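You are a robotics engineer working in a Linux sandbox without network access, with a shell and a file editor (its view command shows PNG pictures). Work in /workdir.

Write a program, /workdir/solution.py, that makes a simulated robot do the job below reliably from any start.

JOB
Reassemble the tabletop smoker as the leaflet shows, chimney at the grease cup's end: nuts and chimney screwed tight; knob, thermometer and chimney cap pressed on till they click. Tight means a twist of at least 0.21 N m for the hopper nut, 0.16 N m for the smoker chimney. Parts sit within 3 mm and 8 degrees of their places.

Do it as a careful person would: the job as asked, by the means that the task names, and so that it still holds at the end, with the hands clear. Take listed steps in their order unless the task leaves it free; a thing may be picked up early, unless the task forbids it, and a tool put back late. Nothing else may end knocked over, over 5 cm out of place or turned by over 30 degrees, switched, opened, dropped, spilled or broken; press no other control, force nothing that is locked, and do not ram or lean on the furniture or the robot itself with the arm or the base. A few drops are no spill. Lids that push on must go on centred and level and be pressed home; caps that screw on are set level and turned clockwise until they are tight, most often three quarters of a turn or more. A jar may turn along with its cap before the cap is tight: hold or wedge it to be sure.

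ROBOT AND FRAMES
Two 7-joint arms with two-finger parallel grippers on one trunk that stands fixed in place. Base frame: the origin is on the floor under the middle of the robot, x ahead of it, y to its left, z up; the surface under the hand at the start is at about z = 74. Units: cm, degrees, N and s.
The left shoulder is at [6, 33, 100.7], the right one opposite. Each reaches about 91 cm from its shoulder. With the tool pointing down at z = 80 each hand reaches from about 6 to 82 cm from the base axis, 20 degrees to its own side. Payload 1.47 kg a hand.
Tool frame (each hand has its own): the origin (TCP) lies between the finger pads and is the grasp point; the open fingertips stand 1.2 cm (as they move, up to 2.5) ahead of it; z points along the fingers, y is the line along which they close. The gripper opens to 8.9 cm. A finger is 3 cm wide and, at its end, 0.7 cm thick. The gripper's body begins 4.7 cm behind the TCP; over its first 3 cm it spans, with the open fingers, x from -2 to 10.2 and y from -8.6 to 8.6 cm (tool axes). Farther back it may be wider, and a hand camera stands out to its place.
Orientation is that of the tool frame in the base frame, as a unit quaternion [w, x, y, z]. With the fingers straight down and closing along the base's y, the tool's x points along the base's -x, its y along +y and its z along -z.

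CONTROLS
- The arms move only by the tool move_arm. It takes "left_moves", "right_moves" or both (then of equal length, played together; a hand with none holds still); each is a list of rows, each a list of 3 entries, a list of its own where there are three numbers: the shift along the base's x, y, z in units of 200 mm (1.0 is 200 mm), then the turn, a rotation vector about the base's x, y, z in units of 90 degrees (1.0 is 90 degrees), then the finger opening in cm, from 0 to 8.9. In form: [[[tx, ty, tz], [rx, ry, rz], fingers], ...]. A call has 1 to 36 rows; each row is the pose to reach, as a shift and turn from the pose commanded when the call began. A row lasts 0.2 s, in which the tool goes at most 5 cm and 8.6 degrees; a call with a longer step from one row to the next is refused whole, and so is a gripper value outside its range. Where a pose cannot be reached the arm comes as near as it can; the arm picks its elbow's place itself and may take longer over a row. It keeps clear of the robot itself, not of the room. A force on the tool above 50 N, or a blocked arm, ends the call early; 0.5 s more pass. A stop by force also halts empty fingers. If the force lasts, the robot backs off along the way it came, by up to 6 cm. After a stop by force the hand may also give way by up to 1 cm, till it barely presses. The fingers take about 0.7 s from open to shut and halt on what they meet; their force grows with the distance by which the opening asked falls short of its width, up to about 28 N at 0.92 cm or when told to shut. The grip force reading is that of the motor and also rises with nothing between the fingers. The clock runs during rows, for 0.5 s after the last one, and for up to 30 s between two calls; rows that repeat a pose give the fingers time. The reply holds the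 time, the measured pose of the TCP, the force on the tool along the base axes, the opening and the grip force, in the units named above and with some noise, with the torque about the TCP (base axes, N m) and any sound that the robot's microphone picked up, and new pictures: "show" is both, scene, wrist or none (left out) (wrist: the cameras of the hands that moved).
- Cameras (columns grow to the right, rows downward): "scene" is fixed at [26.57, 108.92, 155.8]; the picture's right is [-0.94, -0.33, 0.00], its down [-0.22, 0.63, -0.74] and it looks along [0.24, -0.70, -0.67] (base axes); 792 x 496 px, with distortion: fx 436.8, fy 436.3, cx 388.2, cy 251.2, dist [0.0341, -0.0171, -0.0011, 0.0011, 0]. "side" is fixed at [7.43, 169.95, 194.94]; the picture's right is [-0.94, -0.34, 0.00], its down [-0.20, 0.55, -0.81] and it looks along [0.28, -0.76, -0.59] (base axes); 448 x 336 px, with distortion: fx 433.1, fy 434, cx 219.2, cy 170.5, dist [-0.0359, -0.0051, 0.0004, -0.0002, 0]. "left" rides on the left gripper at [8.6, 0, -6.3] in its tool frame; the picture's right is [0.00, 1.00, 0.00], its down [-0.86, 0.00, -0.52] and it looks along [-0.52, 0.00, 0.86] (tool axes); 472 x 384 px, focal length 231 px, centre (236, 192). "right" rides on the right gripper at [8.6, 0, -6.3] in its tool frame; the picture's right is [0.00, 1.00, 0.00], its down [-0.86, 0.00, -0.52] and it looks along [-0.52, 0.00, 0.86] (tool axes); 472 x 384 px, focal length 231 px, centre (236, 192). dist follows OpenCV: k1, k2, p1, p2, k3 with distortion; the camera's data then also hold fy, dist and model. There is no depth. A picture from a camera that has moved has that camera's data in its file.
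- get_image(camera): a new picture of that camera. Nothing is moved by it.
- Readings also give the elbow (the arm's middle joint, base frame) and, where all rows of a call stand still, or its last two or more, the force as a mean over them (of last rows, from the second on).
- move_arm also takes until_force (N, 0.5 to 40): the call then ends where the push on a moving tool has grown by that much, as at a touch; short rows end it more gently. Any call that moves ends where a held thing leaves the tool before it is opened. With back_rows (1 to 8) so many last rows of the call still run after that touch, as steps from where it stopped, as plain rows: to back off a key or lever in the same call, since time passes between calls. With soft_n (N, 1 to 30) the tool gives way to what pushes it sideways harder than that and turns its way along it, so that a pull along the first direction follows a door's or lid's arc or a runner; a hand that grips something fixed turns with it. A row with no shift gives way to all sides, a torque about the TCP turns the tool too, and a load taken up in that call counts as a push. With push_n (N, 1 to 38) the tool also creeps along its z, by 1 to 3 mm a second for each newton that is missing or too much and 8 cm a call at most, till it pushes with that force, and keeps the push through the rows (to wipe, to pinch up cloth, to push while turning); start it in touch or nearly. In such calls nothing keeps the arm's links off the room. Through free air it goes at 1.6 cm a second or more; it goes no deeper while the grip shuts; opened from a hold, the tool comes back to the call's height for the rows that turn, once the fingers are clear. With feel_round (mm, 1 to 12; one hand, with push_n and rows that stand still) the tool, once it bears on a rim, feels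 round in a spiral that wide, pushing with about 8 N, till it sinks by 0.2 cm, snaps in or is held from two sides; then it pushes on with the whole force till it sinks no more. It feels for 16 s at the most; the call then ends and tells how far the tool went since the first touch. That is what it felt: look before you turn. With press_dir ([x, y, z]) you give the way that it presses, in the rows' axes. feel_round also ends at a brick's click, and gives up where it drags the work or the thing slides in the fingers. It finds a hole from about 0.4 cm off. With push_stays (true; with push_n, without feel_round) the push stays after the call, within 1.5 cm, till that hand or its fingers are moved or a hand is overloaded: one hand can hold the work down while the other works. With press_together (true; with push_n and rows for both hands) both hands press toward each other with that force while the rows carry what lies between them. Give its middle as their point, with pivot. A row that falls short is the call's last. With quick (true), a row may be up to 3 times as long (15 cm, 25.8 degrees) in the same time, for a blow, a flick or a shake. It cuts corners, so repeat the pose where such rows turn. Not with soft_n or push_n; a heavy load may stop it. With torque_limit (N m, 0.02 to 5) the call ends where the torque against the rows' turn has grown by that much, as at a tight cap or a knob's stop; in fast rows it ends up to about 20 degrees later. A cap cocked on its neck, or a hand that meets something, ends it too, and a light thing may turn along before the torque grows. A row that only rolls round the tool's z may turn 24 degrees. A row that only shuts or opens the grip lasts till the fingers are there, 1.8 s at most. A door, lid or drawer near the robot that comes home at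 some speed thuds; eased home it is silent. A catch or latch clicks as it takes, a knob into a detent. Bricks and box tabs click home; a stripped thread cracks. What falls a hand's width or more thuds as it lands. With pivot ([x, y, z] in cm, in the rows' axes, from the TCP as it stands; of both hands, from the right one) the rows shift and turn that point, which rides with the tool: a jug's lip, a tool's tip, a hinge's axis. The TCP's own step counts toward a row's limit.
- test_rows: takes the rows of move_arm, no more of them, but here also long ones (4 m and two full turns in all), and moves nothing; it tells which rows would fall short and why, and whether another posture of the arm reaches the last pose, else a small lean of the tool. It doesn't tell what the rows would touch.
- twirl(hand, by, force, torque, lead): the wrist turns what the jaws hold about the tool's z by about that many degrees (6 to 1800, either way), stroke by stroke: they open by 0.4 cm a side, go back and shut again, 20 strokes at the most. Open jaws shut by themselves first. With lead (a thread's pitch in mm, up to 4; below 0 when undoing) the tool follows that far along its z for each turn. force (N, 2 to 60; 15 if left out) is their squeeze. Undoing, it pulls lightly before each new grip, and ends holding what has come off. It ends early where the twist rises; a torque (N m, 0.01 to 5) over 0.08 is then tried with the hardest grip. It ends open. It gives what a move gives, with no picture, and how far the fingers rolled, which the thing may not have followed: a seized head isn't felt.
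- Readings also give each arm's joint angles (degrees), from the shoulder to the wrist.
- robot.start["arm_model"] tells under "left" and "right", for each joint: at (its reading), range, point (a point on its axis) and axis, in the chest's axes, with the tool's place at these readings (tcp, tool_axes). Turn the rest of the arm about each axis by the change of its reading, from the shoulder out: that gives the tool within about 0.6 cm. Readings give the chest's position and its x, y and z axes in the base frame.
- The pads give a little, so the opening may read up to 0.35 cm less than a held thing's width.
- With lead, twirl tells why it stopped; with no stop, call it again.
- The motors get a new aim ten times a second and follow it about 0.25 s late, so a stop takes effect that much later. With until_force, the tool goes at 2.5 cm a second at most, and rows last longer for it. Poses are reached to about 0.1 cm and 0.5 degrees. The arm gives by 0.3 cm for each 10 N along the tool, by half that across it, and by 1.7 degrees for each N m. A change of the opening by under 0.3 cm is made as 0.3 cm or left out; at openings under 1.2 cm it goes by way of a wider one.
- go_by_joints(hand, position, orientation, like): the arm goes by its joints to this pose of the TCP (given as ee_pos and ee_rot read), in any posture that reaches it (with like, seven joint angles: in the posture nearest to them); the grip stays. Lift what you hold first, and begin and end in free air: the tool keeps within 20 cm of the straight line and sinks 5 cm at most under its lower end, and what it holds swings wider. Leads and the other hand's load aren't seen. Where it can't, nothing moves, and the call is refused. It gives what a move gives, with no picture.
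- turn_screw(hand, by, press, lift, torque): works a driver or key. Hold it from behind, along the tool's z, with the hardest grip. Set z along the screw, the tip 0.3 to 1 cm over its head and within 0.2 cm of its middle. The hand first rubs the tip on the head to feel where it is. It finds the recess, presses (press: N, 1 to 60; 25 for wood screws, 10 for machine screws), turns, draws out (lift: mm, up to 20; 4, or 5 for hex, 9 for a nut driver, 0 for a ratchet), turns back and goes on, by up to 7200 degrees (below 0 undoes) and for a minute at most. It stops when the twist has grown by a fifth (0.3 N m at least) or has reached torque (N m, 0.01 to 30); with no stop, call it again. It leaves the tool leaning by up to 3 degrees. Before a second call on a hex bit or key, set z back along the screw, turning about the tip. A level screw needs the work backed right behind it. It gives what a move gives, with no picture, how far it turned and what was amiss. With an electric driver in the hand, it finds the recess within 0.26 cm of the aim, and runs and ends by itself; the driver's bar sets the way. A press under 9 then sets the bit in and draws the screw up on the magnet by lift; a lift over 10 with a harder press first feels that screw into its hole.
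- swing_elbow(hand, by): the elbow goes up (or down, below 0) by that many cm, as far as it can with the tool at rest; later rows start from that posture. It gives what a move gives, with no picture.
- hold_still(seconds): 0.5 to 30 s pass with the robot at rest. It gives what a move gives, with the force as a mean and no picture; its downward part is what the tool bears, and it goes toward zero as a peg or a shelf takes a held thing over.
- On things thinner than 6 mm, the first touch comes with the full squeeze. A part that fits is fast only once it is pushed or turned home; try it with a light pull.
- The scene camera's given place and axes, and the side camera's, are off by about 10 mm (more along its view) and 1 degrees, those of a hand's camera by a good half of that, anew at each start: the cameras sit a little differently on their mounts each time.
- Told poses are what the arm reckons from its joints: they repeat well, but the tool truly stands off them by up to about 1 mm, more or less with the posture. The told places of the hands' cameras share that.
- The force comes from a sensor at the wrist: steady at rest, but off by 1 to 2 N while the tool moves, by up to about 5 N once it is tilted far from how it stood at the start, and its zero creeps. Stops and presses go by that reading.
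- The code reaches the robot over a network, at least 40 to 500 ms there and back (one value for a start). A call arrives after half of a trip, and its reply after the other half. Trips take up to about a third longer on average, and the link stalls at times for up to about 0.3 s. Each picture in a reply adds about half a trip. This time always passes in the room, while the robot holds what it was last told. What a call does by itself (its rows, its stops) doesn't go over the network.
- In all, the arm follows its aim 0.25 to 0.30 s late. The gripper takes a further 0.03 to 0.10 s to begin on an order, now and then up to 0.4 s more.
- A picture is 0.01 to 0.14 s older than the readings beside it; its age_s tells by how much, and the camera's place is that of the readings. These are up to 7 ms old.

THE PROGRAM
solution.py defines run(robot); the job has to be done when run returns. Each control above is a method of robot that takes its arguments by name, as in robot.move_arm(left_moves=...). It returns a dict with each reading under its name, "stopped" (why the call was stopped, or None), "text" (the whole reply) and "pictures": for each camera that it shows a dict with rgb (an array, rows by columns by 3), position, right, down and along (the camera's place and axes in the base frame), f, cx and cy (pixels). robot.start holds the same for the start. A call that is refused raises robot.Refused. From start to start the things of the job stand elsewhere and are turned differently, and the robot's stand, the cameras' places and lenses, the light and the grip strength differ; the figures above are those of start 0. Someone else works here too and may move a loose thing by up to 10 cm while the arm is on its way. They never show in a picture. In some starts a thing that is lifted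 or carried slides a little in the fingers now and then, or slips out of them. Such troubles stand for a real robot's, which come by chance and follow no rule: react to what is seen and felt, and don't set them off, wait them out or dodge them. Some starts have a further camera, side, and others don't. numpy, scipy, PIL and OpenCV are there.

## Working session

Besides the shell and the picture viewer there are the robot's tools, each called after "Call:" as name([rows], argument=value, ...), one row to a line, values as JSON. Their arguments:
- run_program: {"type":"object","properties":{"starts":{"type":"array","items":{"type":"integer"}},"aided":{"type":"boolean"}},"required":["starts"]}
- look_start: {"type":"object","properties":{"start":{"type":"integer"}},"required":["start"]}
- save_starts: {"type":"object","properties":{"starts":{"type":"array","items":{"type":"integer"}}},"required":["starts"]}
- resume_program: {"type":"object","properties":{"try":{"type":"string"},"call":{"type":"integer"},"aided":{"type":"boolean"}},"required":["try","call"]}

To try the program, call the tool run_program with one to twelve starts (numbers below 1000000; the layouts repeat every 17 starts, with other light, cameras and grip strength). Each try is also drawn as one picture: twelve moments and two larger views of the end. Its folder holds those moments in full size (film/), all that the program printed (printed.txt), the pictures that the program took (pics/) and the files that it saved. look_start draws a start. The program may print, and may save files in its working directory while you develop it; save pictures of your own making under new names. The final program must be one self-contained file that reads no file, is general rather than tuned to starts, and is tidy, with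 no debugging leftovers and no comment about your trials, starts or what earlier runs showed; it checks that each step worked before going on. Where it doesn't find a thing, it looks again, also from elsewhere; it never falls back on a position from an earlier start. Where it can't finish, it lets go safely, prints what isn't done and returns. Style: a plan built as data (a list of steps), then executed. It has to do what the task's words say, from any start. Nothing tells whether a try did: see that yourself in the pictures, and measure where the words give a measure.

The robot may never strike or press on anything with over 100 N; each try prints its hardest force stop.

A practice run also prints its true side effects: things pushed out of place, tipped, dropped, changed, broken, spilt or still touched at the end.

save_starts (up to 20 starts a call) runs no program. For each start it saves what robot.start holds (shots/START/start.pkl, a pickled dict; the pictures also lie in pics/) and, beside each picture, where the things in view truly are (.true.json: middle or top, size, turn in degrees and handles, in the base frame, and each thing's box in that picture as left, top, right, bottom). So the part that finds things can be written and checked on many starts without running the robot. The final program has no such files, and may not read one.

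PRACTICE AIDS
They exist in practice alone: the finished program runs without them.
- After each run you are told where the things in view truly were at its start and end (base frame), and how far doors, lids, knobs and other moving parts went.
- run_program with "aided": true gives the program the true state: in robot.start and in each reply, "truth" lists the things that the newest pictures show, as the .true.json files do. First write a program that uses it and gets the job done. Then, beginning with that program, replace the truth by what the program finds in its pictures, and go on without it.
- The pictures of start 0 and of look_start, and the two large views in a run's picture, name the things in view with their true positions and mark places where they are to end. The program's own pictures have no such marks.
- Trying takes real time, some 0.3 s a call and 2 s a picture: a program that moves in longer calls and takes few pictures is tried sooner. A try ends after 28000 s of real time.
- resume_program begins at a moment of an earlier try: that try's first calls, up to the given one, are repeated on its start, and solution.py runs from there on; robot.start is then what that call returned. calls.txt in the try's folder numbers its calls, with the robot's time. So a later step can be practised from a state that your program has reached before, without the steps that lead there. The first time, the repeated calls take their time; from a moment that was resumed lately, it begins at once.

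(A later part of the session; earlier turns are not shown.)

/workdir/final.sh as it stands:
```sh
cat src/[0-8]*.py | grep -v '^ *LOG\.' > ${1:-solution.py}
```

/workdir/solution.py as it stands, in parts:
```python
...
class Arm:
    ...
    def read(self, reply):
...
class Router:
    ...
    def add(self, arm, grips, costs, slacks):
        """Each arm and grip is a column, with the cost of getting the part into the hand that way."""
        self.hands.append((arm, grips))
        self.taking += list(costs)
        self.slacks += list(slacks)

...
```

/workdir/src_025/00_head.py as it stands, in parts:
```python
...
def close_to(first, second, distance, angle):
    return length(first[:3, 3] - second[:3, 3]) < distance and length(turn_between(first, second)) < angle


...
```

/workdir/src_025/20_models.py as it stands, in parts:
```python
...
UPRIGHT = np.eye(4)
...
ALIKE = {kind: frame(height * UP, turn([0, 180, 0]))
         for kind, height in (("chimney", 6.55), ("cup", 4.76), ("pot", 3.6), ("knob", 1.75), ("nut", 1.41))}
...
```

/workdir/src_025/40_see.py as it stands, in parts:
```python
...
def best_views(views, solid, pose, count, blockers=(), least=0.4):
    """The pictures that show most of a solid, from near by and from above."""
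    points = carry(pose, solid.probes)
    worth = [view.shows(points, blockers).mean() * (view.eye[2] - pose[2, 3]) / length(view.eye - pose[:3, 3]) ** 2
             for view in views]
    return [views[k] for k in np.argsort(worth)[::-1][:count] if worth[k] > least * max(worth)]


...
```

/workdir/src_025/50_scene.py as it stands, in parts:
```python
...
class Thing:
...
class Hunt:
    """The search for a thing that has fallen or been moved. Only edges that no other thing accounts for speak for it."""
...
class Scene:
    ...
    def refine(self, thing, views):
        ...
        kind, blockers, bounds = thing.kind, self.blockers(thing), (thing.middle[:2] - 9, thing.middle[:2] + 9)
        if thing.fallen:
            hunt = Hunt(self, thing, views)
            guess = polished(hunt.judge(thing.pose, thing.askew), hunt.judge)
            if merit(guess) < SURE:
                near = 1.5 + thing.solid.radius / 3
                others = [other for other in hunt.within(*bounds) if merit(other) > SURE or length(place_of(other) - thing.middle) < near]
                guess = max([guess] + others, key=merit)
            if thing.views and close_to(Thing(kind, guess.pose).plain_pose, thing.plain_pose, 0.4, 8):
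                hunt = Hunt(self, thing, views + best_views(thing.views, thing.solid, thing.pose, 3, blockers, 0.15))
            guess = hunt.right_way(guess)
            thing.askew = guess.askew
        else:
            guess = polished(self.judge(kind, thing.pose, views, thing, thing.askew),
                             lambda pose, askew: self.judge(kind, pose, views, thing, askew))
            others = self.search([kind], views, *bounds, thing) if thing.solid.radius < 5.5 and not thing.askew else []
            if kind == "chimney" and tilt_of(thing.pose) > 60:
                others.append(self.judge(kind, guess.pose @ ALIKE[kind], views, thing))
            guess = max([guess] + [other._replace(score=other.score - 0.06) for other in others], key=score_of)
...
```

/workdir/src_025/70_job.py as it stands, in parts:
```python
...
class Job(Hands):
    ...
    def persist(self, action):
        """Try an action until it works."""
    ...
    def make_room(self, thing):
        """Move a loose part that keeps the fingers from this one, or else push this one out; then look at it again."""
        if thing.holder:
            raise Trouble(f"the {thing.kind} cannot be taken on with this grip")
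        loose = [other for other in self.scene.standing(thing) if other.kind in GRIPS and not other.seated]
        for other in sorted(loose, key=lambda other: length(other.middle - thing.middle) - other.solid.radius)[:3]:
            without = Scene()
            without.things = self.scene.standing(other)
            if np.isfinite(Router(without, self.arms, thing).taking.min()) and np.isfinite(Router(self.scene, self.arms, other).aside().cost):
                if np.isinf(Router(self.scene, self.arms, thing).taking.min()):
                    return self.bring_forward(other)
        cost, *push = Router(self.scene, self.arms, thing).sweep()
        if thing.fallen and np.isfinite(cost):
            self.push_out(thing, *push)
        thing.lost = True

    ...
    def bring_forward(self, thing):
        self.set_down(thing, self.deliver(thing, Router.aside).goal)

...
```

```bash
cd /workdir && python - <<'E'
from tools.ed import *
sub('70_job.py', "                    return self.bring_forward(other)\n", "                    return self.persist(lambda: self.bring_forward(other))\n")
sub('50_scene.py', """            if thing.views and close_to(Thing(kind, guess.pose).plain_pose, thing.plain_pose, 0.4, 8):
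                hunt = Hunt(self, thing, views + best_views(thing.views, thing.solid, thing.pose, 3, blockers, 0.15))
""", """            ways = guess.pose, guess.pose @ ALIKE.get(kind, UPRIGHT)
            if thing.views and any(close_to(Thing(kind, way).plain_pose, thing.plain_pose, 0.4, 8) for way in ways):
                hunt = Hunt(self, thing, views + best_views(thing.views, thing.solid, thing.pose, 3, blockers, 0.15))
""")
E
sed -n 60,160p src/60_plan.py
```

```text
    cost += tilts / 20 + 0.25 * (tilts > 6) + 0.3 * arm.parked
    within, tip = np.isfinite(cost), fingertip(width)
    tools = tools[within]
    pad, points = box_points((-1.5, width / 2 + 0.1, tip), (1.5, width / 2 + 0.6, tip), 0.5), hand_points(width + slack)
    rear = points[:, 2] < tip - 4
    fingers = relief.depths(tools, np.r_[points[~rear], pad, pad * [1, -1, 1]].astype(np.float32))
    body = relief.depths(tools, points[rear])
    free = (np.maximum(fingers, body)[Relief.EXACT] < -0.1) & (relief.forearm_depth(arm, tools) < 0)
    if own:
        entries = np.where(np.abs(tools[:, 2:3, 1:2]) > 0.33, withdrawn(tools), tools)
        free[free] = np.maximum(own.depths(entries[free], points), own.depths(tools[free], points[rear]))[Relief.EXACT] < 0
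    risk, tight = np.zeros(len(tools)), free & (body[Relief.CLOSE] > -0.1)
    for shift in JITTER:
        risk[tight] += (relief.depths(shift @ tools[tight], points[rear])[Relief.EXACT] > 0) / len(JITTER)
        tight &= risk < 0.5
    cost[within] += np.where(free & (risk < 0.5), 3 * ramp(fingers[Relief.CLOSE], -0.2, 0.3) + ramp(fingers[Relief.NEAR], -0.2, 0.5)
                             + 3 * ramp(body[Relief.NEAR], -1.5, 0.5) + 2 * (body[Relief.CLOSE] > -0.1) + 30 * risk, np.inf)
    return cost


def cleared(arm, path, body, relief):
    """The poses, raised till these points of the hand and its load pass over everything on the table."""
    apart = np.abs(np.subtract.outer(*[np.arange(len(path))] * 2))
    from_ends = np.linalg.norm(path[:, None, :2, 3] - path[[0, -1], :2, 3], axis=2).min(1)
    floor = TABLE + np.minimum(from_ends, 2.5 if arm.load else 11) - (path[:, 2, :3] @ body.T).min(1)
    for _ in range(3):
        depths = np.maximum(relief.depths(path, body)[Relief.FAR] + 1.5, relief.forearm_depth(arm, path) + 1)
        needs = (path[:, 2, 3] + depths - 2.5 * np.maximum(apart - 1, 0)).max(1)
        path[:, 2, 3] = np.max([path[:, 2, 3], needs, floor], 0)
        path = np.array([arm.within_reach(pose) for pose in path])
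    return path


def bowed(arm, goal, bow, step, angle):
    """Poses from the hand's to the goal that stand off the straight line by `bow` along the middle of the way."""
    far = length(goal[:3, 3] - arm.pose[:3, 3]) + 0.01
    path = np.array([arm.pose] + [pose for pose, _ in arm.between([goal], step * far / (far + 2.5 * length(bow)), angle)])
    path[:, :3, 3] += np.interp(np.linspace(0, 1, len(path)), [0, 0.3, 0.7, 1], [0, 1, 1, 0])[:, None] * bow
    return path


def hazard(arm, path, relief, table):
    """How much harm a fall of the load would do along a path: more from high up, onto other things or near the edge."""
    points = np.array([carry(tool @ arm.load.hold, arm.load.solid.probes) for tool in path])
    margins = np.array([cv2.pointPolygonTest(table, tuple(middle[:2].tolist()), True) for middle in points.mean(1)])
    harm = 0.15 + ramp(points[..., 2].min(1) - TABLE, 4, 15) + 2 * ramp(margins, 9, 3)
    harm += 0.7 * (relief.maps[Relief.NEAR][relief.cells(points)] > TABLE + 0.5).mean(1) + 0.2 * np.minimum(arm.strain(path), 25)
    return np.linalg.norm(np.diff(path[:, :3, 3], axis=0), axis=1) @ (harm[1:] + harm[:-1]) / 2


def flight(arm, goal, opening, scene, step, angle):
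    """Poses that lead the hand over everything on the table, as near above the goal as there is room.
    A load is carried low and round things rather than over them."""
    body, bows, relief = np.r_[hand_points(arm.gap), hand_points(opening)], [0 * UP], scene.airspace()
    if arm.load:
        body = np.r_[body, carry(arm.load.hold, arm.load.solid.surface_points(400)[0]).astype(np.float32)]
        if length((goal - arm.pose)[:2, 3]) > 8:
            bows += [far * heading(way) for far in (7, 15, 26) for way in range(0, 360, 45)]
    paths = [cleared(arm, bowed(arm, goal, bow, step, angle), body, relief) for bow in bows]
    path = min(paths, key=lambda path: len(paths) > 1 and hazard(arm, np.r_[[arm.pose], path, [goal]], relief, scene.table))
    return [path[0]] * 2 * int(path[0][2, 3] > arm.pose[2, 3] + 1) + list(path[1:])


def camera_at(x, y, z, roll, pitch):
    """The tool pose that puts the camera there; with a pitch it looks toward the bearing `roll`."""
    return frame([x, y, z], tool_axes(roll, pitch - CAMERA_PITCH) @ CAMERA[:3, :3]) @ inverse(CAMERA)


def viewpoint(arms, relief, point, views):
    """An arm and a pose from which its camera looks down at a point, from another side than in these views."""
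    aims = np.array(list(itertools.product(range(0, 360, 20), (0, 12, 24, 36, 48), (26, 32, 40))))
    eyes = np.array([point + distance * turn([0, 0, roll]) @ turn([0, -pitch, 0]) @ UP for roll, pitch, distance in aims])
    tools = np.array([camera_at(*eye, roll, pitch) for eye, (roll, pitch, _) in zip(eyes, aims)])
    costs = np.array([effort(arm, tools, WIDE, 0, 0, relief) + 2 * arm.parked for arm in arms]) + (aims[:, 1] + aims[:, 2]) / 8
    costs += sum(6 * ramp(np.linalg.norm(eyes - view.eye, axis=1), 12, 0) for view in views)
    k, n = np.unravel_index(costs.argmin(), costs.shape)
    return arms[k], tools[n] if np.isfinite(costs[k, n]) else None


# ---------------------------------------------------------------- grips

Pinch = namedtuple("Pinch", "width centre tools costs")
Move = namedtuple("Move", "cost arm pinch grip opening goal")
PITCHES = [0] + [k * angle for angle in (8, 14, 20, 25, 30, 35, 40, 46, 52, 58) for k in SIGNS]
ALL_ROUND, ALONG_X, ALONG_Y = tuple(range(0, 360, 20)), (90, 270), (0, 180)
HOVER, OPEN_BY, LET_GO_BY, SQUEEZE = 6.0, 1.6, 0.7, 1.3


def pinch(width, low, high, yaws=ALL_ROUND, x=0.0, leans=(0,), rest=UPRIGHT, cost=0.0, tilt_cost=0.0):
    """Tool poses in a part's frame whose pads hold the stretch from low to high; at yaw 0 they close along y."""
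    pad = box_points((-1.5, 0, fingertip(width) - 3.5), (1.5, 0, fingertip(width)), 0.1)
    tools, costs = [], []
    for pitch in PITCHES:
        points = pad @ tool_axes(0, pitch).T
        height = low - points[:, 2].min()
        tool = frame([-points[points[:, 2] + height < high, 0].mean(), 0, height], tool_axes(0, pitch))
        for yaw, lean in itertools.product(yaws, leans):
            leaning = frame((high - width / 2) * UP, turn([lean, 0, 0])) @ at(z=width / 2 - high)
            tools.append(inverse(rest) @ at(x, yaw=yaw) @ leaning @ tool)
            costs.append(cost + tilt_cost * np.hypot(pitch, lean))
    return Pinch(width, carry(inverse(rest), [x, 0, (low + high) / 2]), np.array(tools), np.array(costs))
```

```bash
cd /workdir && cat src/10_mesh.py src/40_see.py
```

```text
# ---------------------------------------------------------------- solids

def outline(z, width, depth, radius=0.0):
    """A level rectangle with rounded corners."""
    corners = np.array([[1, 1], [-1, 1], [-1, -1], [1, -1]]) * [width / 2 - radius, depth / 2 - radius]
    steps = np.linspace(0, 90, 6) if radius else [0]
    return np.array([[x, y, z] + radius * heading(90 * k + a) for k, (x, y) in enumerate(corners) for a in steps])


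def loft(colour, rings, place=None):
    """A skin over rings that follow one another; a ring shrunk to a point closes it."""
    rings = np.array(rings)
    return [(colour, rings if place is None else carry(place, rings))]


def capped(rings):
    return [np.broadcast_to(rings[0].mean(0), rings[0].shape), *rings,
            np.broadcast_to(rings[-1].mean(0), rings[-1].shape)]


def lathe(colour, profile, place=None, sides=24):
    """A solid of revolution from (radius, z) pairs."""
    circle = np.array([heading(a) for a in np.arange(sides) * 360 / sides]) * (1 + 3.3 / sides ** 2)
    return loft(colour, [circle * radius + z * UP for radius, z in profile], place)


def rod(colour, radius, low, high, place=None):
    return lathe(colour, [(0, low), (radius, low), (radius, high), (0, high)], place, 24 if radius > 0.7 else 16)


def block(colour, width, depth, low, high, place=None, radius=0.0):
    return loft(colour, capped([outline(z, width, depth, radius) for z in (low, high)]), place)


def cushion(colour, width, depth, low, high, radius):
    """A block whose upright and upper edges are rounded."""
    rings = [outline(high - radius * (1 - sine), width - 2 * radius * (1 - cosine), depth - 2 * radius * (1 - cosine),
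                     radius * cosine + 0.001) for cosine, sine, _ in map(heading, np.linspace(0, 90, 5))]
    return loft(colour, capped([outline(low, width, depth, radius)] + rings))


def fence(colour, width, depth, wall, low, high, radius, place=None):
    """A rectangular wall, given by its outside."""
    inner = (width - 2 * wall, depth - 2 * wall, max(radius - wall, 0.05))
    return loft(colour, [outline(low, width, depth, radius), outline(high, width, depth, radius),
                         outline(high, *inner), outline(low, *inner)], place)


def pipe(colour, radius, path):
    """A round bar along a path in the x-z plane."""
    path = np.array([[x, 0, z] for x, z in path], float)
    along = unit(np.gradient(path, axis=0))
    circle = np.array([heading(a)[:2] for a in np.arange(16) * 22.5]) * radius
    return loft(colour, [p + circle @ [np.cross([0, 1, 0], t), [0, 1, 0]] for p, t in zip(path, along)])


class Solid:
    """A triangle mesh that tells which of its edges a camera sees."""

    def __init__(self, skins):
        vertices, faces, colours, edges, count = [], [], [], [], 0
        for colour, rings in skins:
            levels, n = rings.shape[:2]
            index = count + np.arange(levels * n).reshape(levels, n)
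            after = np.roll(index, -1, 1)
            quad = len(faces) + np.arange((levels - 1) * n).reshape(levels - 1, n)
            faces += np.stack([index[:-1], after[:-1], after[1:], index[1:]], -1).reshape(-1, 4).tolist()
            colours += [colour] * quad.size
            edges.append(np.stack([index[:-1], index[1:], quad, np.roll(quad, 1, 1)], -1).reshape(-1, 4))
            edges.append(np.stack([index[1:-1], after[1:-1], quad[:-1], quad[1:]], -1).reshape(-1, 4))
            vertices.append(rings.reshape(-1, 3))
            count += levels * n
        self.vertices = v = np.concatenate(vertices)
        faces, edges = np.array(faces), np.concatenate(edges)
        self.normals = unit(np.cross(v[faces[:, 2]] - v[faces[:, 0]], v[faces[:, 3]] - v[faces[:, 1]]))
        self.edges = edges[np.linalg.norm(v[edges[:, 0]] - v[edges[:, 1]], axis=1) > 1e-4]
        self.sharp = (self.normals[self.edges[:, 2]] * self.normals[self.edges[:, 3]]).sum(1) < 0.87
        triangles = np.concatenate([faces[:, :3], faces[:, [0, 2, 3]]])
        corners = v[triangles]
        area = np.linalg.norm(np.cross(corners[:, 1] - corners[:, 0], corners[:, 2] - corners[:, 0]), axis=1) / 2
        self.triangles, self.areas = triangles[area > 1e-5], area[area > 1e-5]
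        self.colours = np.array(colours * 2)[area > 1e-5]
        self.middle = (v.min(0) + v.max(0)) / 2
        self.radius = np.linalg.norm(v[:, :2], axis=1).max()
        self.bound = np.linalg.norm(v - self.middle, axis=1).max()
        self.probes = self.surface_points(60)[0]
        self.dust = self.surface_points(int(30 * area.sum()))[0].astype(np.float32)

    def hides(self, eye, points, slack=0.12):
        """Which points lie behind this solid as seen from the eye (all in the solid's frame)."""
        a, b, c = (self.vertices[self.triangles] - eye).transpose(1, 0, 2)
        volume = (a * np.cross(b, c)).sum(1)
        sides = [(np.cross(p, q) * np.sign(volume)[:, None]).T.astype(np.float32) for p, q in ((a, b), (b, c), (c, a))]
        rays = points - eye
        rays = (rays - slack * unit(rays)).astype(np.float32)
        u, v, w = (rays @ side for side in sides)
        return ((u > 0) & (v > 0) & (w > 0) & (u + v + w > np.abs(volume))).any(1)

    def contour(self, eye, spacing):
        """Points on the creases and silhouettes in view, as (first vertex, second vertex, share of the way)."""
        start, end = self.vertices[self.edges[:, 0]], self.vertices[self.edges[:, 1]]
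        facing = [((eye - start) * self.normals[self.edges[:, k]]).sum(1) > 0 for k in (2, 3)]
        shown = (facing[0] != facing[1]) | (self.sharp & facing[0])
        ends = np.cumsum(np.linalg.norm(end - start, axis=1) * shown)
        marks = np.arange(spacing / 2, ends[-1], spacing)
        which = np.searchsorted(ends, marks)
        share = 1 - (ends[which] - marks) / np.linalg.norm(end - start, axis=1)[which]
        points = start[which] + share[:, None] * (end - start)[which]
        seen = ~self.hides(eye, points + 0.03 * unit(sum(self.normals[self.edges[which, k]] for k in (2, 3))))
        return self.edges[which[seen], 0], self.edges[which[seen], 1], share[seen]

    def outline_points(self, eye, spacing):
        first, second, share = self.contour(eye, spacing)
        along = self.vertices[second] - self.vertices[first]
        return self.vertices[first] + share[:, None] * along, unit(along)

    def surface_points(self, count):
        """Evenly spread points on the surface, with their colours."""
        ends = np.cumsum(self.areas)
        k = np.arange(count) + 0.5
        which = np.searchsorted(ends, k / count * ends[-1])
        s, t = np.sqrt(k * 0.7548777 % 1)[:, None], (k * 0.5698403 % 1)[:, None]
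        a, b, c = self.vertices[self.triangles[which]].transpose(1, 0, 2)
        return a * (1 - s) + b * s * (1 - t) + c * s * t, self.colours[which]


# ---------------------------------------------------------------- pictures

def colour_classes(tones):
    """How much each pixel looks like each colour; tones are log RGB relative to the table's wood."""
    light = (tones[..., 0] + tones[..., 1] + tones[..., 2]) / 3
    warm = (tones[..., 0] - tones[..., 2]) / 0.36
    reddish = tones[..., 0] - tones[..., 1] - 0.11 * warm
    wood = ramp(np.abs(warm), 0.45, 0.2) * ramp(np.abs(reddish), 0.1, 0.05) * ramp(light, -0.85, -0.55)
    red, blue = ramp(reddish, 0.06, 0.16), ramp(warm, -1.6, -2.2)
    grey = ramp(warm, -0.2, -0.5) * (1 - blue) * (1 - red)
    dark = np.maximum(ramp(light, -0.25, -0.6) * (1 - red) * (1 - blue), grey * ramp(light, 0.1, -0.25))
    return np.stack([np.maximum(wood, blue), grey * ramp(light, -1.2, -0.7), dark, red,
                     ramp(warm, 0.4, 0.9) * (1 - red), blue, grey * ramp(light, -0.1, 0.15)], -1)


def sample(image, pixels, kind=cv2.INTER_LINEAR):
    """The image's values at an array of pixel positions."""
    flat = np.clip(pixels.reshape(len(pixels), -1, 2), -9, 999).astype(np.float32)
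    values = cv2.remap(image, flat, None, kind, borderMode=cv2.BORDER_REPLICATE)
    return values.reshape(pixels.shape[:-1] + image.shape[2:])


class View:
    """A wrist camera's picture, with the camera's place."""

    def __init__(self, arm):
        picture = arm.reply["pictures"][arm.side]
        axes = Rotation.from_matrix(np.array([picture[k] for k in ("right", "down", "along")]).T).as_matrix()
        self.arm, self.tool, self.gap, self.rgb = arm, arm.pose, arm.gap, picture["rgb"]
        self.told = frame(picture["position"], axes)
        self.focal, self.centre = picture["f"], np.array([picture["cx"], picture["cy"]]) - 0.5
        self.update()

    def update(self):
        """Apply the arm's present idea of the camera's mount."""
        self.pose = self.told @ self.arm.mount
        self.eye, self.back = self.pose[:3, 3], inverse(self.pose)
        self.clear = np.zeros(self.rgb.shape[:2], np.uint8)
        self.clear[3:-3, 3:-3] = 1
        for _, rings in hand(self.gap, 0.12):
            corners = self.pixels(carry(self.tool, rings.reshape(-1, 3)))
            cv2.fillConvexPoly(self.clear, cv2.convexHull(np.clip(corners, -3000, 3000).astype(np.int32)), 0)

    def pixels(self, points):
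        local = carry(self.back, points)
        return local[..., :2] / np.maximum(local[..., 2:], 0.5) * self.focal + self.centre

    def shows(self, points, blockers=()):
        """Which points are in the picture, behind neither the fingers nor one of the (solid, pose) blockers."""
        seen = sample(self.clear, self.pixels(points), cv2.INTER_NEAREST) > 0
        rays = unit(points - self.eye)
        for solid, pose in blockers if seen.any() else ():
            middle = carry(pose, solid.middle) - self.eye
            near = seen & (middle @ middle - (rays @ middle) ** 2 < solid.bound ** 2)
            if near.any():
                back = inverse(pose)
                seen[near] = ~solid.hides(carry(back, self.eye), carry(back, points[near]))
        return seen

    def traces(self, points, along):
        """Where points on an outline lie in the picture, and the outline's direction there."""
        pixels = self.pixels(points)
        return pixels, unit(self.pixels(points + 0.05 * along) - pixels)

    def tones(self):
        return cv2.LUT(self.rgb, np.log(np.arange(256.0) + 4).astype(np.float32)) - self.arm.wood

    def flat(self, image, corner, cell, size):
        """The image drawn onto a level grid with rows along x and columns along y."""
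        lens = np.array([[self.focal, 0, self.centre[0]], [0, self.focal, self.centre[1]], [0, 0, 1]])
        grid = np.array([[0, cell, corner[0]], [cell, 0, corner[1]], [0, 0, corner[2]], [0, 0, 1]])
        flags = cv2.INTER_LINEAR | cv2.WARP_INVERSE_MAP
        return cv2.warpPerspective(image, lens @ self.back[:3] @ grid, size[::-1], flags=flags)


def wood_tone(views):
    """Log RGB of the table's wood as one camera sees it: the commonest warm hue in the middle of the table."""
    points = np.mgrid[40:85:0.7, -52:62:0.7, TABLE:TABLE + 1].reshape(3, -1).T
    colours = [sample(cv2.blur(view.rgb, (3, 3)), view.pixels(points))[view.shows(points)] for view in views]
    tones = np.log(np.concatenate(colours) + 4.0)
    tones = tones[tones[:, 1] > np.percentile(tones[:, 1], 35)]
    hues = tones[:, [0, 2]] - tones[:, 1:2]
    counts, reds, blues = np.histogram2d(*hues.T, 60, [(-0.2, 0.4), (-0.6, 0)])
    row, column = np.unravel_index(cv2.GaussianBlur(counts * np.exp(-5 * blues[1:]), (0, 0), 2).argmax(), counts.shape)
    middle = np.array([reds[row], blues[column]])
    for _ in range(3):
        wooden = np.linalg.norm(hues - middle, axis=1) < 0.05
        middle = np.median(hues[wooden], 0)
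    return (np.percentile(tones[wooden, 1], 70) + np.array([middle[0], 0, middle[1]])).astype(np.float32)


def mount_from_features(views):
    """The camera's offset on its mount that makes the rays to matched features meet."""
    finder, rays, marks, pairs = cv2.SIFT_create(contrastThreshold=0.015), [], [], []
    for view in views:
        grey = (255 * (cv2.cvtColor(view.rgb, cv2.COLOR_RGB2GRAY) / 255) ** 0.7).astype(np.uint8)
        spots, found = finder.detectAndCompute(grey, cv2.erode(view.clear, np.ones((15, 15))))
        spots = (np.array([spot.pt for spot in spots]).reshape(-1, 2) - 0.25 - view.centre) / view.focal
        rays.append(np.c_[spots, np.ones(len(spots))])
        marks.append(np.sqrt(found / found.sum(1, keepdims=True)) if len(spots) > 2 else None)
    for i, j in itertools.combinations([k for k, found in enumerate(marks) if found is not None], 2):
        distance = np.sqrt(np.maximum(2 - 2 * marks[i] @ marks[j].T, 0))
        best, ranked = distance.argmin(1), np.sort(distance, 1)
        good = (ranked[:, 0] < 0.75 * ranked[:, 1]) & (distance.argmin(0)[best] == np.arange(len(best)))
        pairs += [(i, j, rays[i][k], rays[j][best[k]]) for k in np.flatnonzero(good)]
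    first, second, rays_a, rays_b = map(np.array, zip(*pairs))
    told = np.array([view.told for view in views])

    def meeting(change):
        poses = told @ nudged(np.eye(4), change)
        a, b, base = poses[first, :3, :3], poses[second, :3, :3], poses[second, :3, 3] - poses[first, :3, 3]
        ray_a, ray_b = np.einsum("nij,nj->ni", a, rays_a), np.einsum("nij,nj->ni", b, rays_b)
        line_a = np.einsum("nji,nj->ni", a, np.cross(base, ray_b))
        line_b = np.einsum("nji,nj->ni", b, np.cross(base, ray_a))
        miss = (rays_a * line_a).sum(1) / np.linalg.norm(np.c_[line_a[:, :2], line_b[:, :2]], axis=1)
        normal = np.cross(ray_a, ray_b)
        depth = (np.cross(base, ray_b) * normal).sum(1) / (normal * normal).sum(1)
        return miss * views[0].focal, poses[first, 2, 3] + depth * ray_a[:, 2], depth

    change = np.zeros(6)
    miss, height, depth = meeting(change)
    sound = (np.abs(miss) < 16) & (depth > 5) & (np.abs(height - TABLE - 12) < 18)
    for scale in (4, 2, 1, 0.5):
        change = least_squares(lambda c: np.r_[meeting(c)[0][sound], 0.7 * c], change, loss="cauchy", f_scale=scale).x
    return nudged(np.eye(4), change)


# ---------------------------------------------------------------- fitting a solid to edges

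def outline_in(view, solid, pose, blockers):
    """The points of a solid's outline that a picture shows, and the outline's direction there."""
    if view.shows(carry(pose, solid.probes)).any():
        spacing = length(carry(pose, solid.middle) - view.eye) / 130 * max(1, solid.radius / 5) ** 0.7
        points, along = solid.outline_points(carry(inverse(pose), view.eye), spacing)
        if len(points):
            seen = view.shows(carry(pose, points), blockers)
            return carry(pose, points[seen]), along[seen] @ pose[:3, :3].T
    return np.zeros((0, 3)), np.zeros((0, 3))


def pad_edges(view):
    """Points on the edges of the finger pads that stand out against the table, and the edges' direction."""
    corner = np.array([-1.5, view.gap / 2 + 0.025, fingertip(view.gap) - 0.05])
    along = np.repeat([[1, 0, 0], [0, 0, -1]], 12, 0)
    points = corner + along * np.tile(np.linspace(0.4, 2.6, 12), 2)[:, None]
    return carry(view.tool, np.r_[points, points * [1, -1, 1]]), np.r_[along, along] @ view.tool[:3, :3].T


def edge_profiles(view, points, along, origin, reach):
    """For points on an outline: the contrast across it in half pixels, and the pixels per shift and turn."""
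    steps = np.arange(-reach - 1, reach + 1.01, 0.5)
    if not len(points):
        return np.zeros((0, len(steps) - 2)), np.zeros((0, 6))
    pixels, tangent = view.traces(points, along)
    normal = tangent[:, ::-1] * [-1, 1]
    strips = pixels[:, None, None] + steps[:, None, None] * normal[:, None, None]
    strips = strips + np.array([[-1], [0], [1]]) * tangent[:, None, None]
    profile = (sample(view.rgb, strips, cv2.INTER_CUBIC) / np.float32(255)).mean(2) ** 0.8
    profile += 1.5 * (profile - profile.mean(2, keepdims=True))
    rates = np.stack([((view.pixels(points + 0.01 * axis) - pixels) * normal).sum(1) / 0.01 for axis in np.eye(3)], 1)
    return (np.linalg.norm(profile[:, 2:] - profile[:, :-2], axis=2),
            np.c_[rates, np.radians(np.cross(points - origin, rates))])


def solid_profiles(views, solid, pose, reach, blockers):
    each = [edge_profiles(view, *outline_in(view, solid, pose, blockers), pose[:3, 3], reach) for view in views]
    return tuple(map(np.concatenate, zip(*each)))


def nearest_edges(contrast, rates):
    """For each profile: the pixels to the likeliest edge and its weight; the rates pass through."""
    before, middle, after = contrast[:, :-2], contrast[:, 1:-1], contrast[:, 2:]
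    reach = (middle.shape[1] + 1) / 4
    steps = np.arange(middle.shape[1]) / 2 - reach + 0.5
    appeal = np.sqrt(middle) * (middle >= after) * (middle > before) * np.exp(-0.5 * (steps / (0.6 * reach)) ** 2)
    best = np.arange(len(rates)), appeal.argmax(1)
    before, middle, after = before[best], middle[best], after[best]
    misses = steps[best[1]] + 0.25 * (before - after) / np.minimum(before - 2 * middle + after, -1e-6)
    weights = (appeal[best] > 0) * middle ** 2 / (middle ** 2 + 0.05 ** 2)
    return misses * (weights > 0), weights, rates


def lock_on(solid, pose, views, freedom, blockers, reach):
    """Of many trial steps, in units of the expected spread, the one that puts the outline on the most contrast."""
    contrast, rates = solid_profiles(views, solid, pose, reach, blockers)
    best = np.zeros(freedom.shape[1])
    if len(rates) < 10:
        return best
    contrast, rates = thinned(350, contrast / (contrast + 0.1), (2 * rates @ freedom).astype(np.float32))
    contrast[:, [0, -1]] = contrast.mean()
    starts = np.arange(len(rates)) * contrast.shape[1]
    dice = np.random.default_rng(0).standard_normal((1500, len(best))).astype(np.float32)

    def worth(trials):
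        places = np.clip(trials.astype(np.float32) @ rates.T + (2 * reach + 1.5), 0, contrast.shape[1] - 1)
        return contrast.ravel()[places.astype(np.int32) + starts].mean(1) - 0.003 * (trials ** 2).sum(1)

    trials = dice
    for width in (0.3, 0.1):
        leaders = trials[np.argsort(worth(trials))[-8:]]
        trials = np.r_[leaders, (leaders + width * dice[:400].reshape(50, 8, -1)).reshape(400, -1)]
    return trials[worth(trials).argmax()].astype(float)


def robust_step(rates, misses, weights, reach, so_far):
    """Least squares that discounts stray edges; the unknowns are in units of their expected spread."""
    step = np.zeros(rates.shape[1])
    for _ in range(5):
        trust = weights / (1 + ((misses - rates @ step) / (0.3 * reach)) ** 2) / reach ** 2
        step = np.linalg.solve(rates.T @ (rates * trust[:, None]) + np.eye(len(step)), rates.T @ (trust * misses) - so_far)
    return step


def spread(shift=(0, 0, 0), turns=(0, 0, 0), axes=np.eye(3), lever=(0, 0, 0)):
    """The expected shifts and turns of a pose, as columns; the lever leads from the turns' pivot to its origin."""
    sizes, modes = np.r_[shift, turns], np.kron(np.eye(2), axes)
    modes[:3, 3:] = np.radians(np.cross(axes.T, lever)).T
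    return (modes * sizes)[:, sizes > 0]


def snap(solid, pose, views, freedom, blockers, so_far):
    """From a first step on, draw the solid's outline to the nearest edges; gives the share that has one, and the pose."""
    pose = nudged(pose, freedom @ so_far)
    for reach in (3, 2, 1.5):
        misses, weights, rates = nearest_edges(*solid_profiles(views, solid, pose, reach, blockers))
        step = robust_step(rates @ freedom, misses, weights, reach, so_far)
        pose, so_far = nudged(pose, freedom @ step), so_far + step
    left = misses - rates @ freedom @ step
    return float((weights * np.exp(-0.5 * (left / 0.6) ** 2)).sum() / (len(left) + 8)), pose


def fit(solid, pose, views, freedom, blockers=(), search=14):
    """The pose that lays the solid's outline on the pictures' edges, and the share of the outline that has an edge."""
    firsts = [np.zeros(freedom.shape[1])] + ([lock_on(solid, pose, views, freedom, blockers, search)] if search else [])
    return max((snap(solid, pose, views, freedom, blockers, first) for first in firsts), key=score_of)[::-1]


# ---------------------------------------------------------------- searching the table

RANKS = 40


class Chart:
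    """Several pictures merged into plans of the table at any height: colours and the direction of edges."""

    def __init__(self, views, low, high, cell):
        self.low, self.cell, self.layers, self.views = np.array(low, float), cell, {}, views
        self.size = tuple(int(n) for n in np.ceil((np.array(high) - low) / cell))
        self.free = np.ones(self.size, bool)

    def layer(self, height):
        if height not in self.layers:
            total, weight = np.zeros(self.size + (9,), np.float32), np.full(self.size, 0.05, np.float32)
            for view in self.views:
                above = view.eye[2] - height
                centre = (view.eye[:2] - self.low) / self.cell
                low = np.clip(centre - 1.3 * above / self.cell, 0, self.size).astype(int)
                high = np.clip(centre + 1.3 * above / self.cell, 0, self.size).astype(int)
                if min(high - low) < 3:
                    continue
                grid = [*(self.low + low * self.cell), height], self.cell, tuple((high - low).tolist())
                tones = view.flat(cv2.GaussianBlur(view.tones(), (0, 0), 0.4 * self.cell * view.focal / above), *grid)
                x, y = (np.arange(low[k], high[k], dtype=np.float32) - np.float32(centre[k]) for k in (0, 1))
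                steep = 1 / (1 + (x[:, None] ** 2 + y ** 2) * np.float32(self.cell / above) ** 2) ** 3
                steep *= cv2.erode(view.flat(view.clear, *grid), np.ones((3, 3)))
                dx, dy = (cv2.Sobel(tones, cv2.CV_32F, k, 1 - k, scale=0.25) for k in (0, 1))
                xx, yy, xy = (np.einsum("ijk,ijk->ij", a, b) for a, b in ((dx, dx), (dy, dy), (dx, dy)))
                edges = np.stack([xx - yy, 2 * xy], -1) / (xx + yy + 0.06)[..., None]
                part = slice(low[0], high[0]), slice(low[1], high[1])
                total[part] += steep[..., None] * np.concatenate([colour_classes(tones), edges], -1)
                weight[part] += steep
            total /= weight[..., None]
            total[~self.free] = 0.6 * np.eye(9)[WOOD]
            self.layers[height] = (total * 127).astype(np.int8).transpose(2, 0, 1).copy()
        return self.layers[height]

    def tally(self, points, channels, factors):
        """For each cell the weighted sum of the layers at these points, taken from that cell."""
        total = np.zeros(self.size, np.float32)
        rows, columns = self.size
        for (x, y, z), channel, factor in zip(points, channels, factors):
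            i, j = int(round(x / self.cell)), int(round(y / self.cell))
            if abs(i) < rows and abs(j) < columns:
                layer = self.layer(TABLE + round((z - TABLE) / (2.5 * self.cell)) * 2.5 * self.cell)[channel]
                total[max(-i, 0):rows - i, max(-j, 0):columns - j] += (
                    np.float32(factor / 127) * layer[max(i, 0):rows + i, max(j, 0):columns + j])
        return total

    def places(self):
        return self.low + self.cell * np.stack(np.indices(self.size), -1)

    def inside(self, polygon):
        """Which cells lie in a polygon."""
        corners = np.round((np.asarray(polygon)[:, :2] - self.low) / self.cell)[:, ::-1].astype(np.int32)
        return cv2.fillPoly(np.zeros(self.size, np.uint8), [corners], 1) > 0

    def candidates(self, solid, rest, period, where):
        """The likeliest (score, pose) pairs, in the given cells, of a solid that rests in the given way."""
        (edges, along), (skin, colours), ground = plan_marks(solid, rest)
        extent, found = np.linalg.norm(edges[:, :2], axis=1).max(), []
        apart = np.ones((5 + 2 * int(min(extent, 5) / 3 / self.cell),) * 2)
        headings = np.arange(0, period, np.degrees(1.6 * self.cell / extent)) if period else [0]
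        for sector in np.array_split(headings, 6 if period == 360 else 1):
            best, yaws = np.full(self.size, -9, np.float32), np.zeros(self.size)
            for yaw in sector:
                pose = at(0, 0, TABLE, yaw)
                twice = np.radians(2 * yaw) + 2 * np.arctan2(along[:, 1], along[:, 0])
                score = 0.25 + self.tally(carry(pose, np.r_[edges, edges]), np.repeat([7, 8], len(edges)),
                                          -np.r_[np.cos(twice), np.sin(twice)] / len(edges))
                score *= 0.1 + self.tally(carry(pose, skin), colours, np.full(len(skin), 1 / len(skin)))
                score *= 0.4 + self.tally(carry(pose, ground), [WOOD] * len(ground), np.full(len(ground), 1 / len(ground)))
                yaws[score > best], best = yaw, np.maximum(best, score)
            peaks = np.argwhere(where & (best == cv2.dilate(best * where, apart)))
            for i, j in peaks[np.argsort(-best[tuple(peaks.T)])[:RANKS]]:
                found.append((float(best[i, j]), at(*(self.low + self.cell * np.array([i, j])), TABLE, yaws[i, j]) @ rest))
        return sorted(found, key=score_of, reverse=True)[:RANKS]


def score_of(guess):
    return guess[0]


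def thinned(count, *arrays):
    keep = np.unique((np.arange(count) * 0.618034 % 1 * len(arrays[0])).astype(int))
    return [array[keep] for array in arrays]


def footprint(solid, pose):
    return cv2.convexHull(carry(pose, solid.vertices)[:, :2].astype(np.float32))[:, 0]


def plan_marks(solid, rest):
    """What a solid at rest shows from above: points on its edges, on its skin and on the table around it."""
    eye = carry(inverse(rest), 400 * UP)
    edges, along = solid.outline_points(eye, solid.radius / 25)
    skin, colours = solid.surface_points(300)
    seen = ~solid.hides(eye, skin, 0.02)
    rim = footprint(solid, rest) @ np.eye(2, 3)
    ground = np.concatenate([np.linspace(a, b, 1 + int(length(b - a) / 0.4), False) for a, b in zip(rim, np.roll(rim, 1, 0))])
    low, seen = edges[:, 2] < 14, seen & (skin[:, 2] < 14)
    return (thinned(70, carry(rest, edges[low]), along[low] @ rest[:3, :3].T), thinned(24, carry(rest, skin[seen]), colours[seen]),
            thinned(20, ground + unit(ground - ground.mean(0)) * (0.8 + solid.radius / 15))[0])


def colour_match(solid, pose, views, blockers=()):
    """How well the pictures show the solid's colours at this pose."""
    skin, colours = solid.surface_points(120)
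    matches = [np.zeros(3)]
    for view in views:
        seen = view.shows(carry(pose, skin), blockers) & ~solid.hides(carry(inverse(pose), view.eye), skin, 0.02)
        if seen.any():
            tones = np.log(sample(view.rgb, view.pixels(carry(pose, skin[seen]))) + 4.0) - view.arm.wood
            classes = colour_classes(tones)
            classes[:, STEEL] = np.maximum(classes[:, STEEL], 0.5 * classes[:, [WOOD, DARK]].max(1))
            matches.append(classes[np.arange(len(tones)), colours[seen]])
    return float(np.concatenate(matches).mean())


def best_views(views, solid, pose, count, blockers=(), least=0.4):
    """The pictures that show most of a solid, from near by and from above."""
    points = carry(pose, solid.probes)
    worth = [view.shows(points, blockers).mean() * (view.eye[2] - pose[2, 3]) / length(view.eye - pose[:3, 3]) ** 2
             for view in views]
    return [views[k] for k in np.argsort(worth)[::-1][:count] if worth[k] > least * max(worth)]


def camera_rates(view, pose, rates):
    """From the pixels per shift and turn of a solid: those per shift and turn of the camera, in its own axes."""
    turning = rates[:, 3:] + np.radians(np.cross(pose[:3, 3] - view.eye, rates[:, :3]))
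    return -np.c_[rates[:, :3] @ view.pose[:3, :3], turning @ view.pose[:3, :3]]
```

```bash
cd /workdir && cp -r src src_026 && sh final.sh && python - <<'E'
import ast, re, collections
src=open('solution.py').read()
t=ast.parse(src)
print(len(src.splitlines()),'lines; LOG' , 'LOG' in src, '; open(', 'open(' in src, '; truth' , 'truth' in src)
names=collections.Counter(re.findall(r'[A-Za-z_]\w*',src))
print('once only defs:',[n.name for n in ast.walk(t) if isinstance(n,(ast.FunctionDef,ast.ClassDef)) and names[n.name]<2])
for f in ast.walk(t):
    if isinstance(f,ast.FunctionDef):
        st={n.id for n in ast.walk(f) if isinstance(n,ast.Name) and isinstance(n.ctx,ast.Store)}|{a.arg for a in f.args.args}
        ld={n.id for n in ast.walk(f) if isinstance(n,ast.Name) and isinstance(n.ctx,ast.Load)}
        un=st-ld-{'_','self'}
        if un: print(f.name,un)
top={n.id for s in t.body if isinstance(s,ast.Assign) for tg in s.targets for n in ast.walk(tg) if isinstance(n,ast.Name)}
print('unused globals',[n for n in top if names[n]<2])
attrs=collections.defaultdict(set)
for n in ast.walk(t):
    if isinstance(n,ast.Attribute): attrs[n.attr].add(type(n.ctx).__name__)
print('write-only attrs',[a for a,c in attrs.items() if c=={'Store'}])
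print('max line',max(map(len,src.splitlines())))
print([l for l in src.splitlines() if 'print(' in l])
E
grep -n "#" solution.py | grep -v -- "-----" | head -40; python -c "
import solution; print('ok')"
```

```text
2350 lines; LOG False ; open( False ; truth False
once only defs: []
proposals {'poses'}
unused globals []
write-only attrs []
max line 150
['def footprint(solid, pose):', '    rim = footprint(solid, rest) @ np.eye(2, 3)', '        return cv2.pointPolygonTest(footprint(self.solid, self.pose), tuple(map(float, point[:2])), False) > 0', '                chart.free &= ~chart.inside(footprint(thing.solid, thing.pose))', '                print(f"Trying again: {trouble}.")', '        print("The smoker is assembled.")', '        print(f"Stopped: {trouble}. Not fitted: {\', \'.join(step.kind for step in PLAN[done:])}.")']
234:# The smoker's frame lies on the table under the middle of the firebox, x toward the deck.
235:# A part's frame lies under the middle of its foot.
350:# What to look for in a plan of the table. Of the auger often just the shaft stands out.
371:# How each thing may rest on the table, and after how many degrees of yaw it looks the same (0: always).
379:# Further ways in which a part may lie after a fall.
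390:# Turns after which a part looks much the same.
934:# The things that are looked for together, unless found already, and the score from which a find is kept.
941:# Parts whose seats leave them room, and how far off the middle they may lie.
952:        # While it is held: the arm, the kind of pinch, the tool's pose in the plain frame, the thing's own pose in
953:        # that frame, and how it appeared in the tool's frame when it was gripped.
1436:# Points on the gripper's body, the plug at its back, the camera and the wrist.
1588:# The flanks by which a fallen part can be held at any angle: their distance, the stretch of height that they span,
1589:# the ways of closing on them, half their breadth, and how far they lie off the part's middle.
1801:# Each step seats a part on its host. The part goes straight down from `rise` over its seat and has found its way in
1802:# when it stops less than `slack` above it. `click` marks a press fit.
1829:# Where the left arm's camera looks from: x, y, z, roll and pitch. The right arm's views mirror them.
1845:    # ---- moving and looking
1989:    # ---- taking and putting
ok
```

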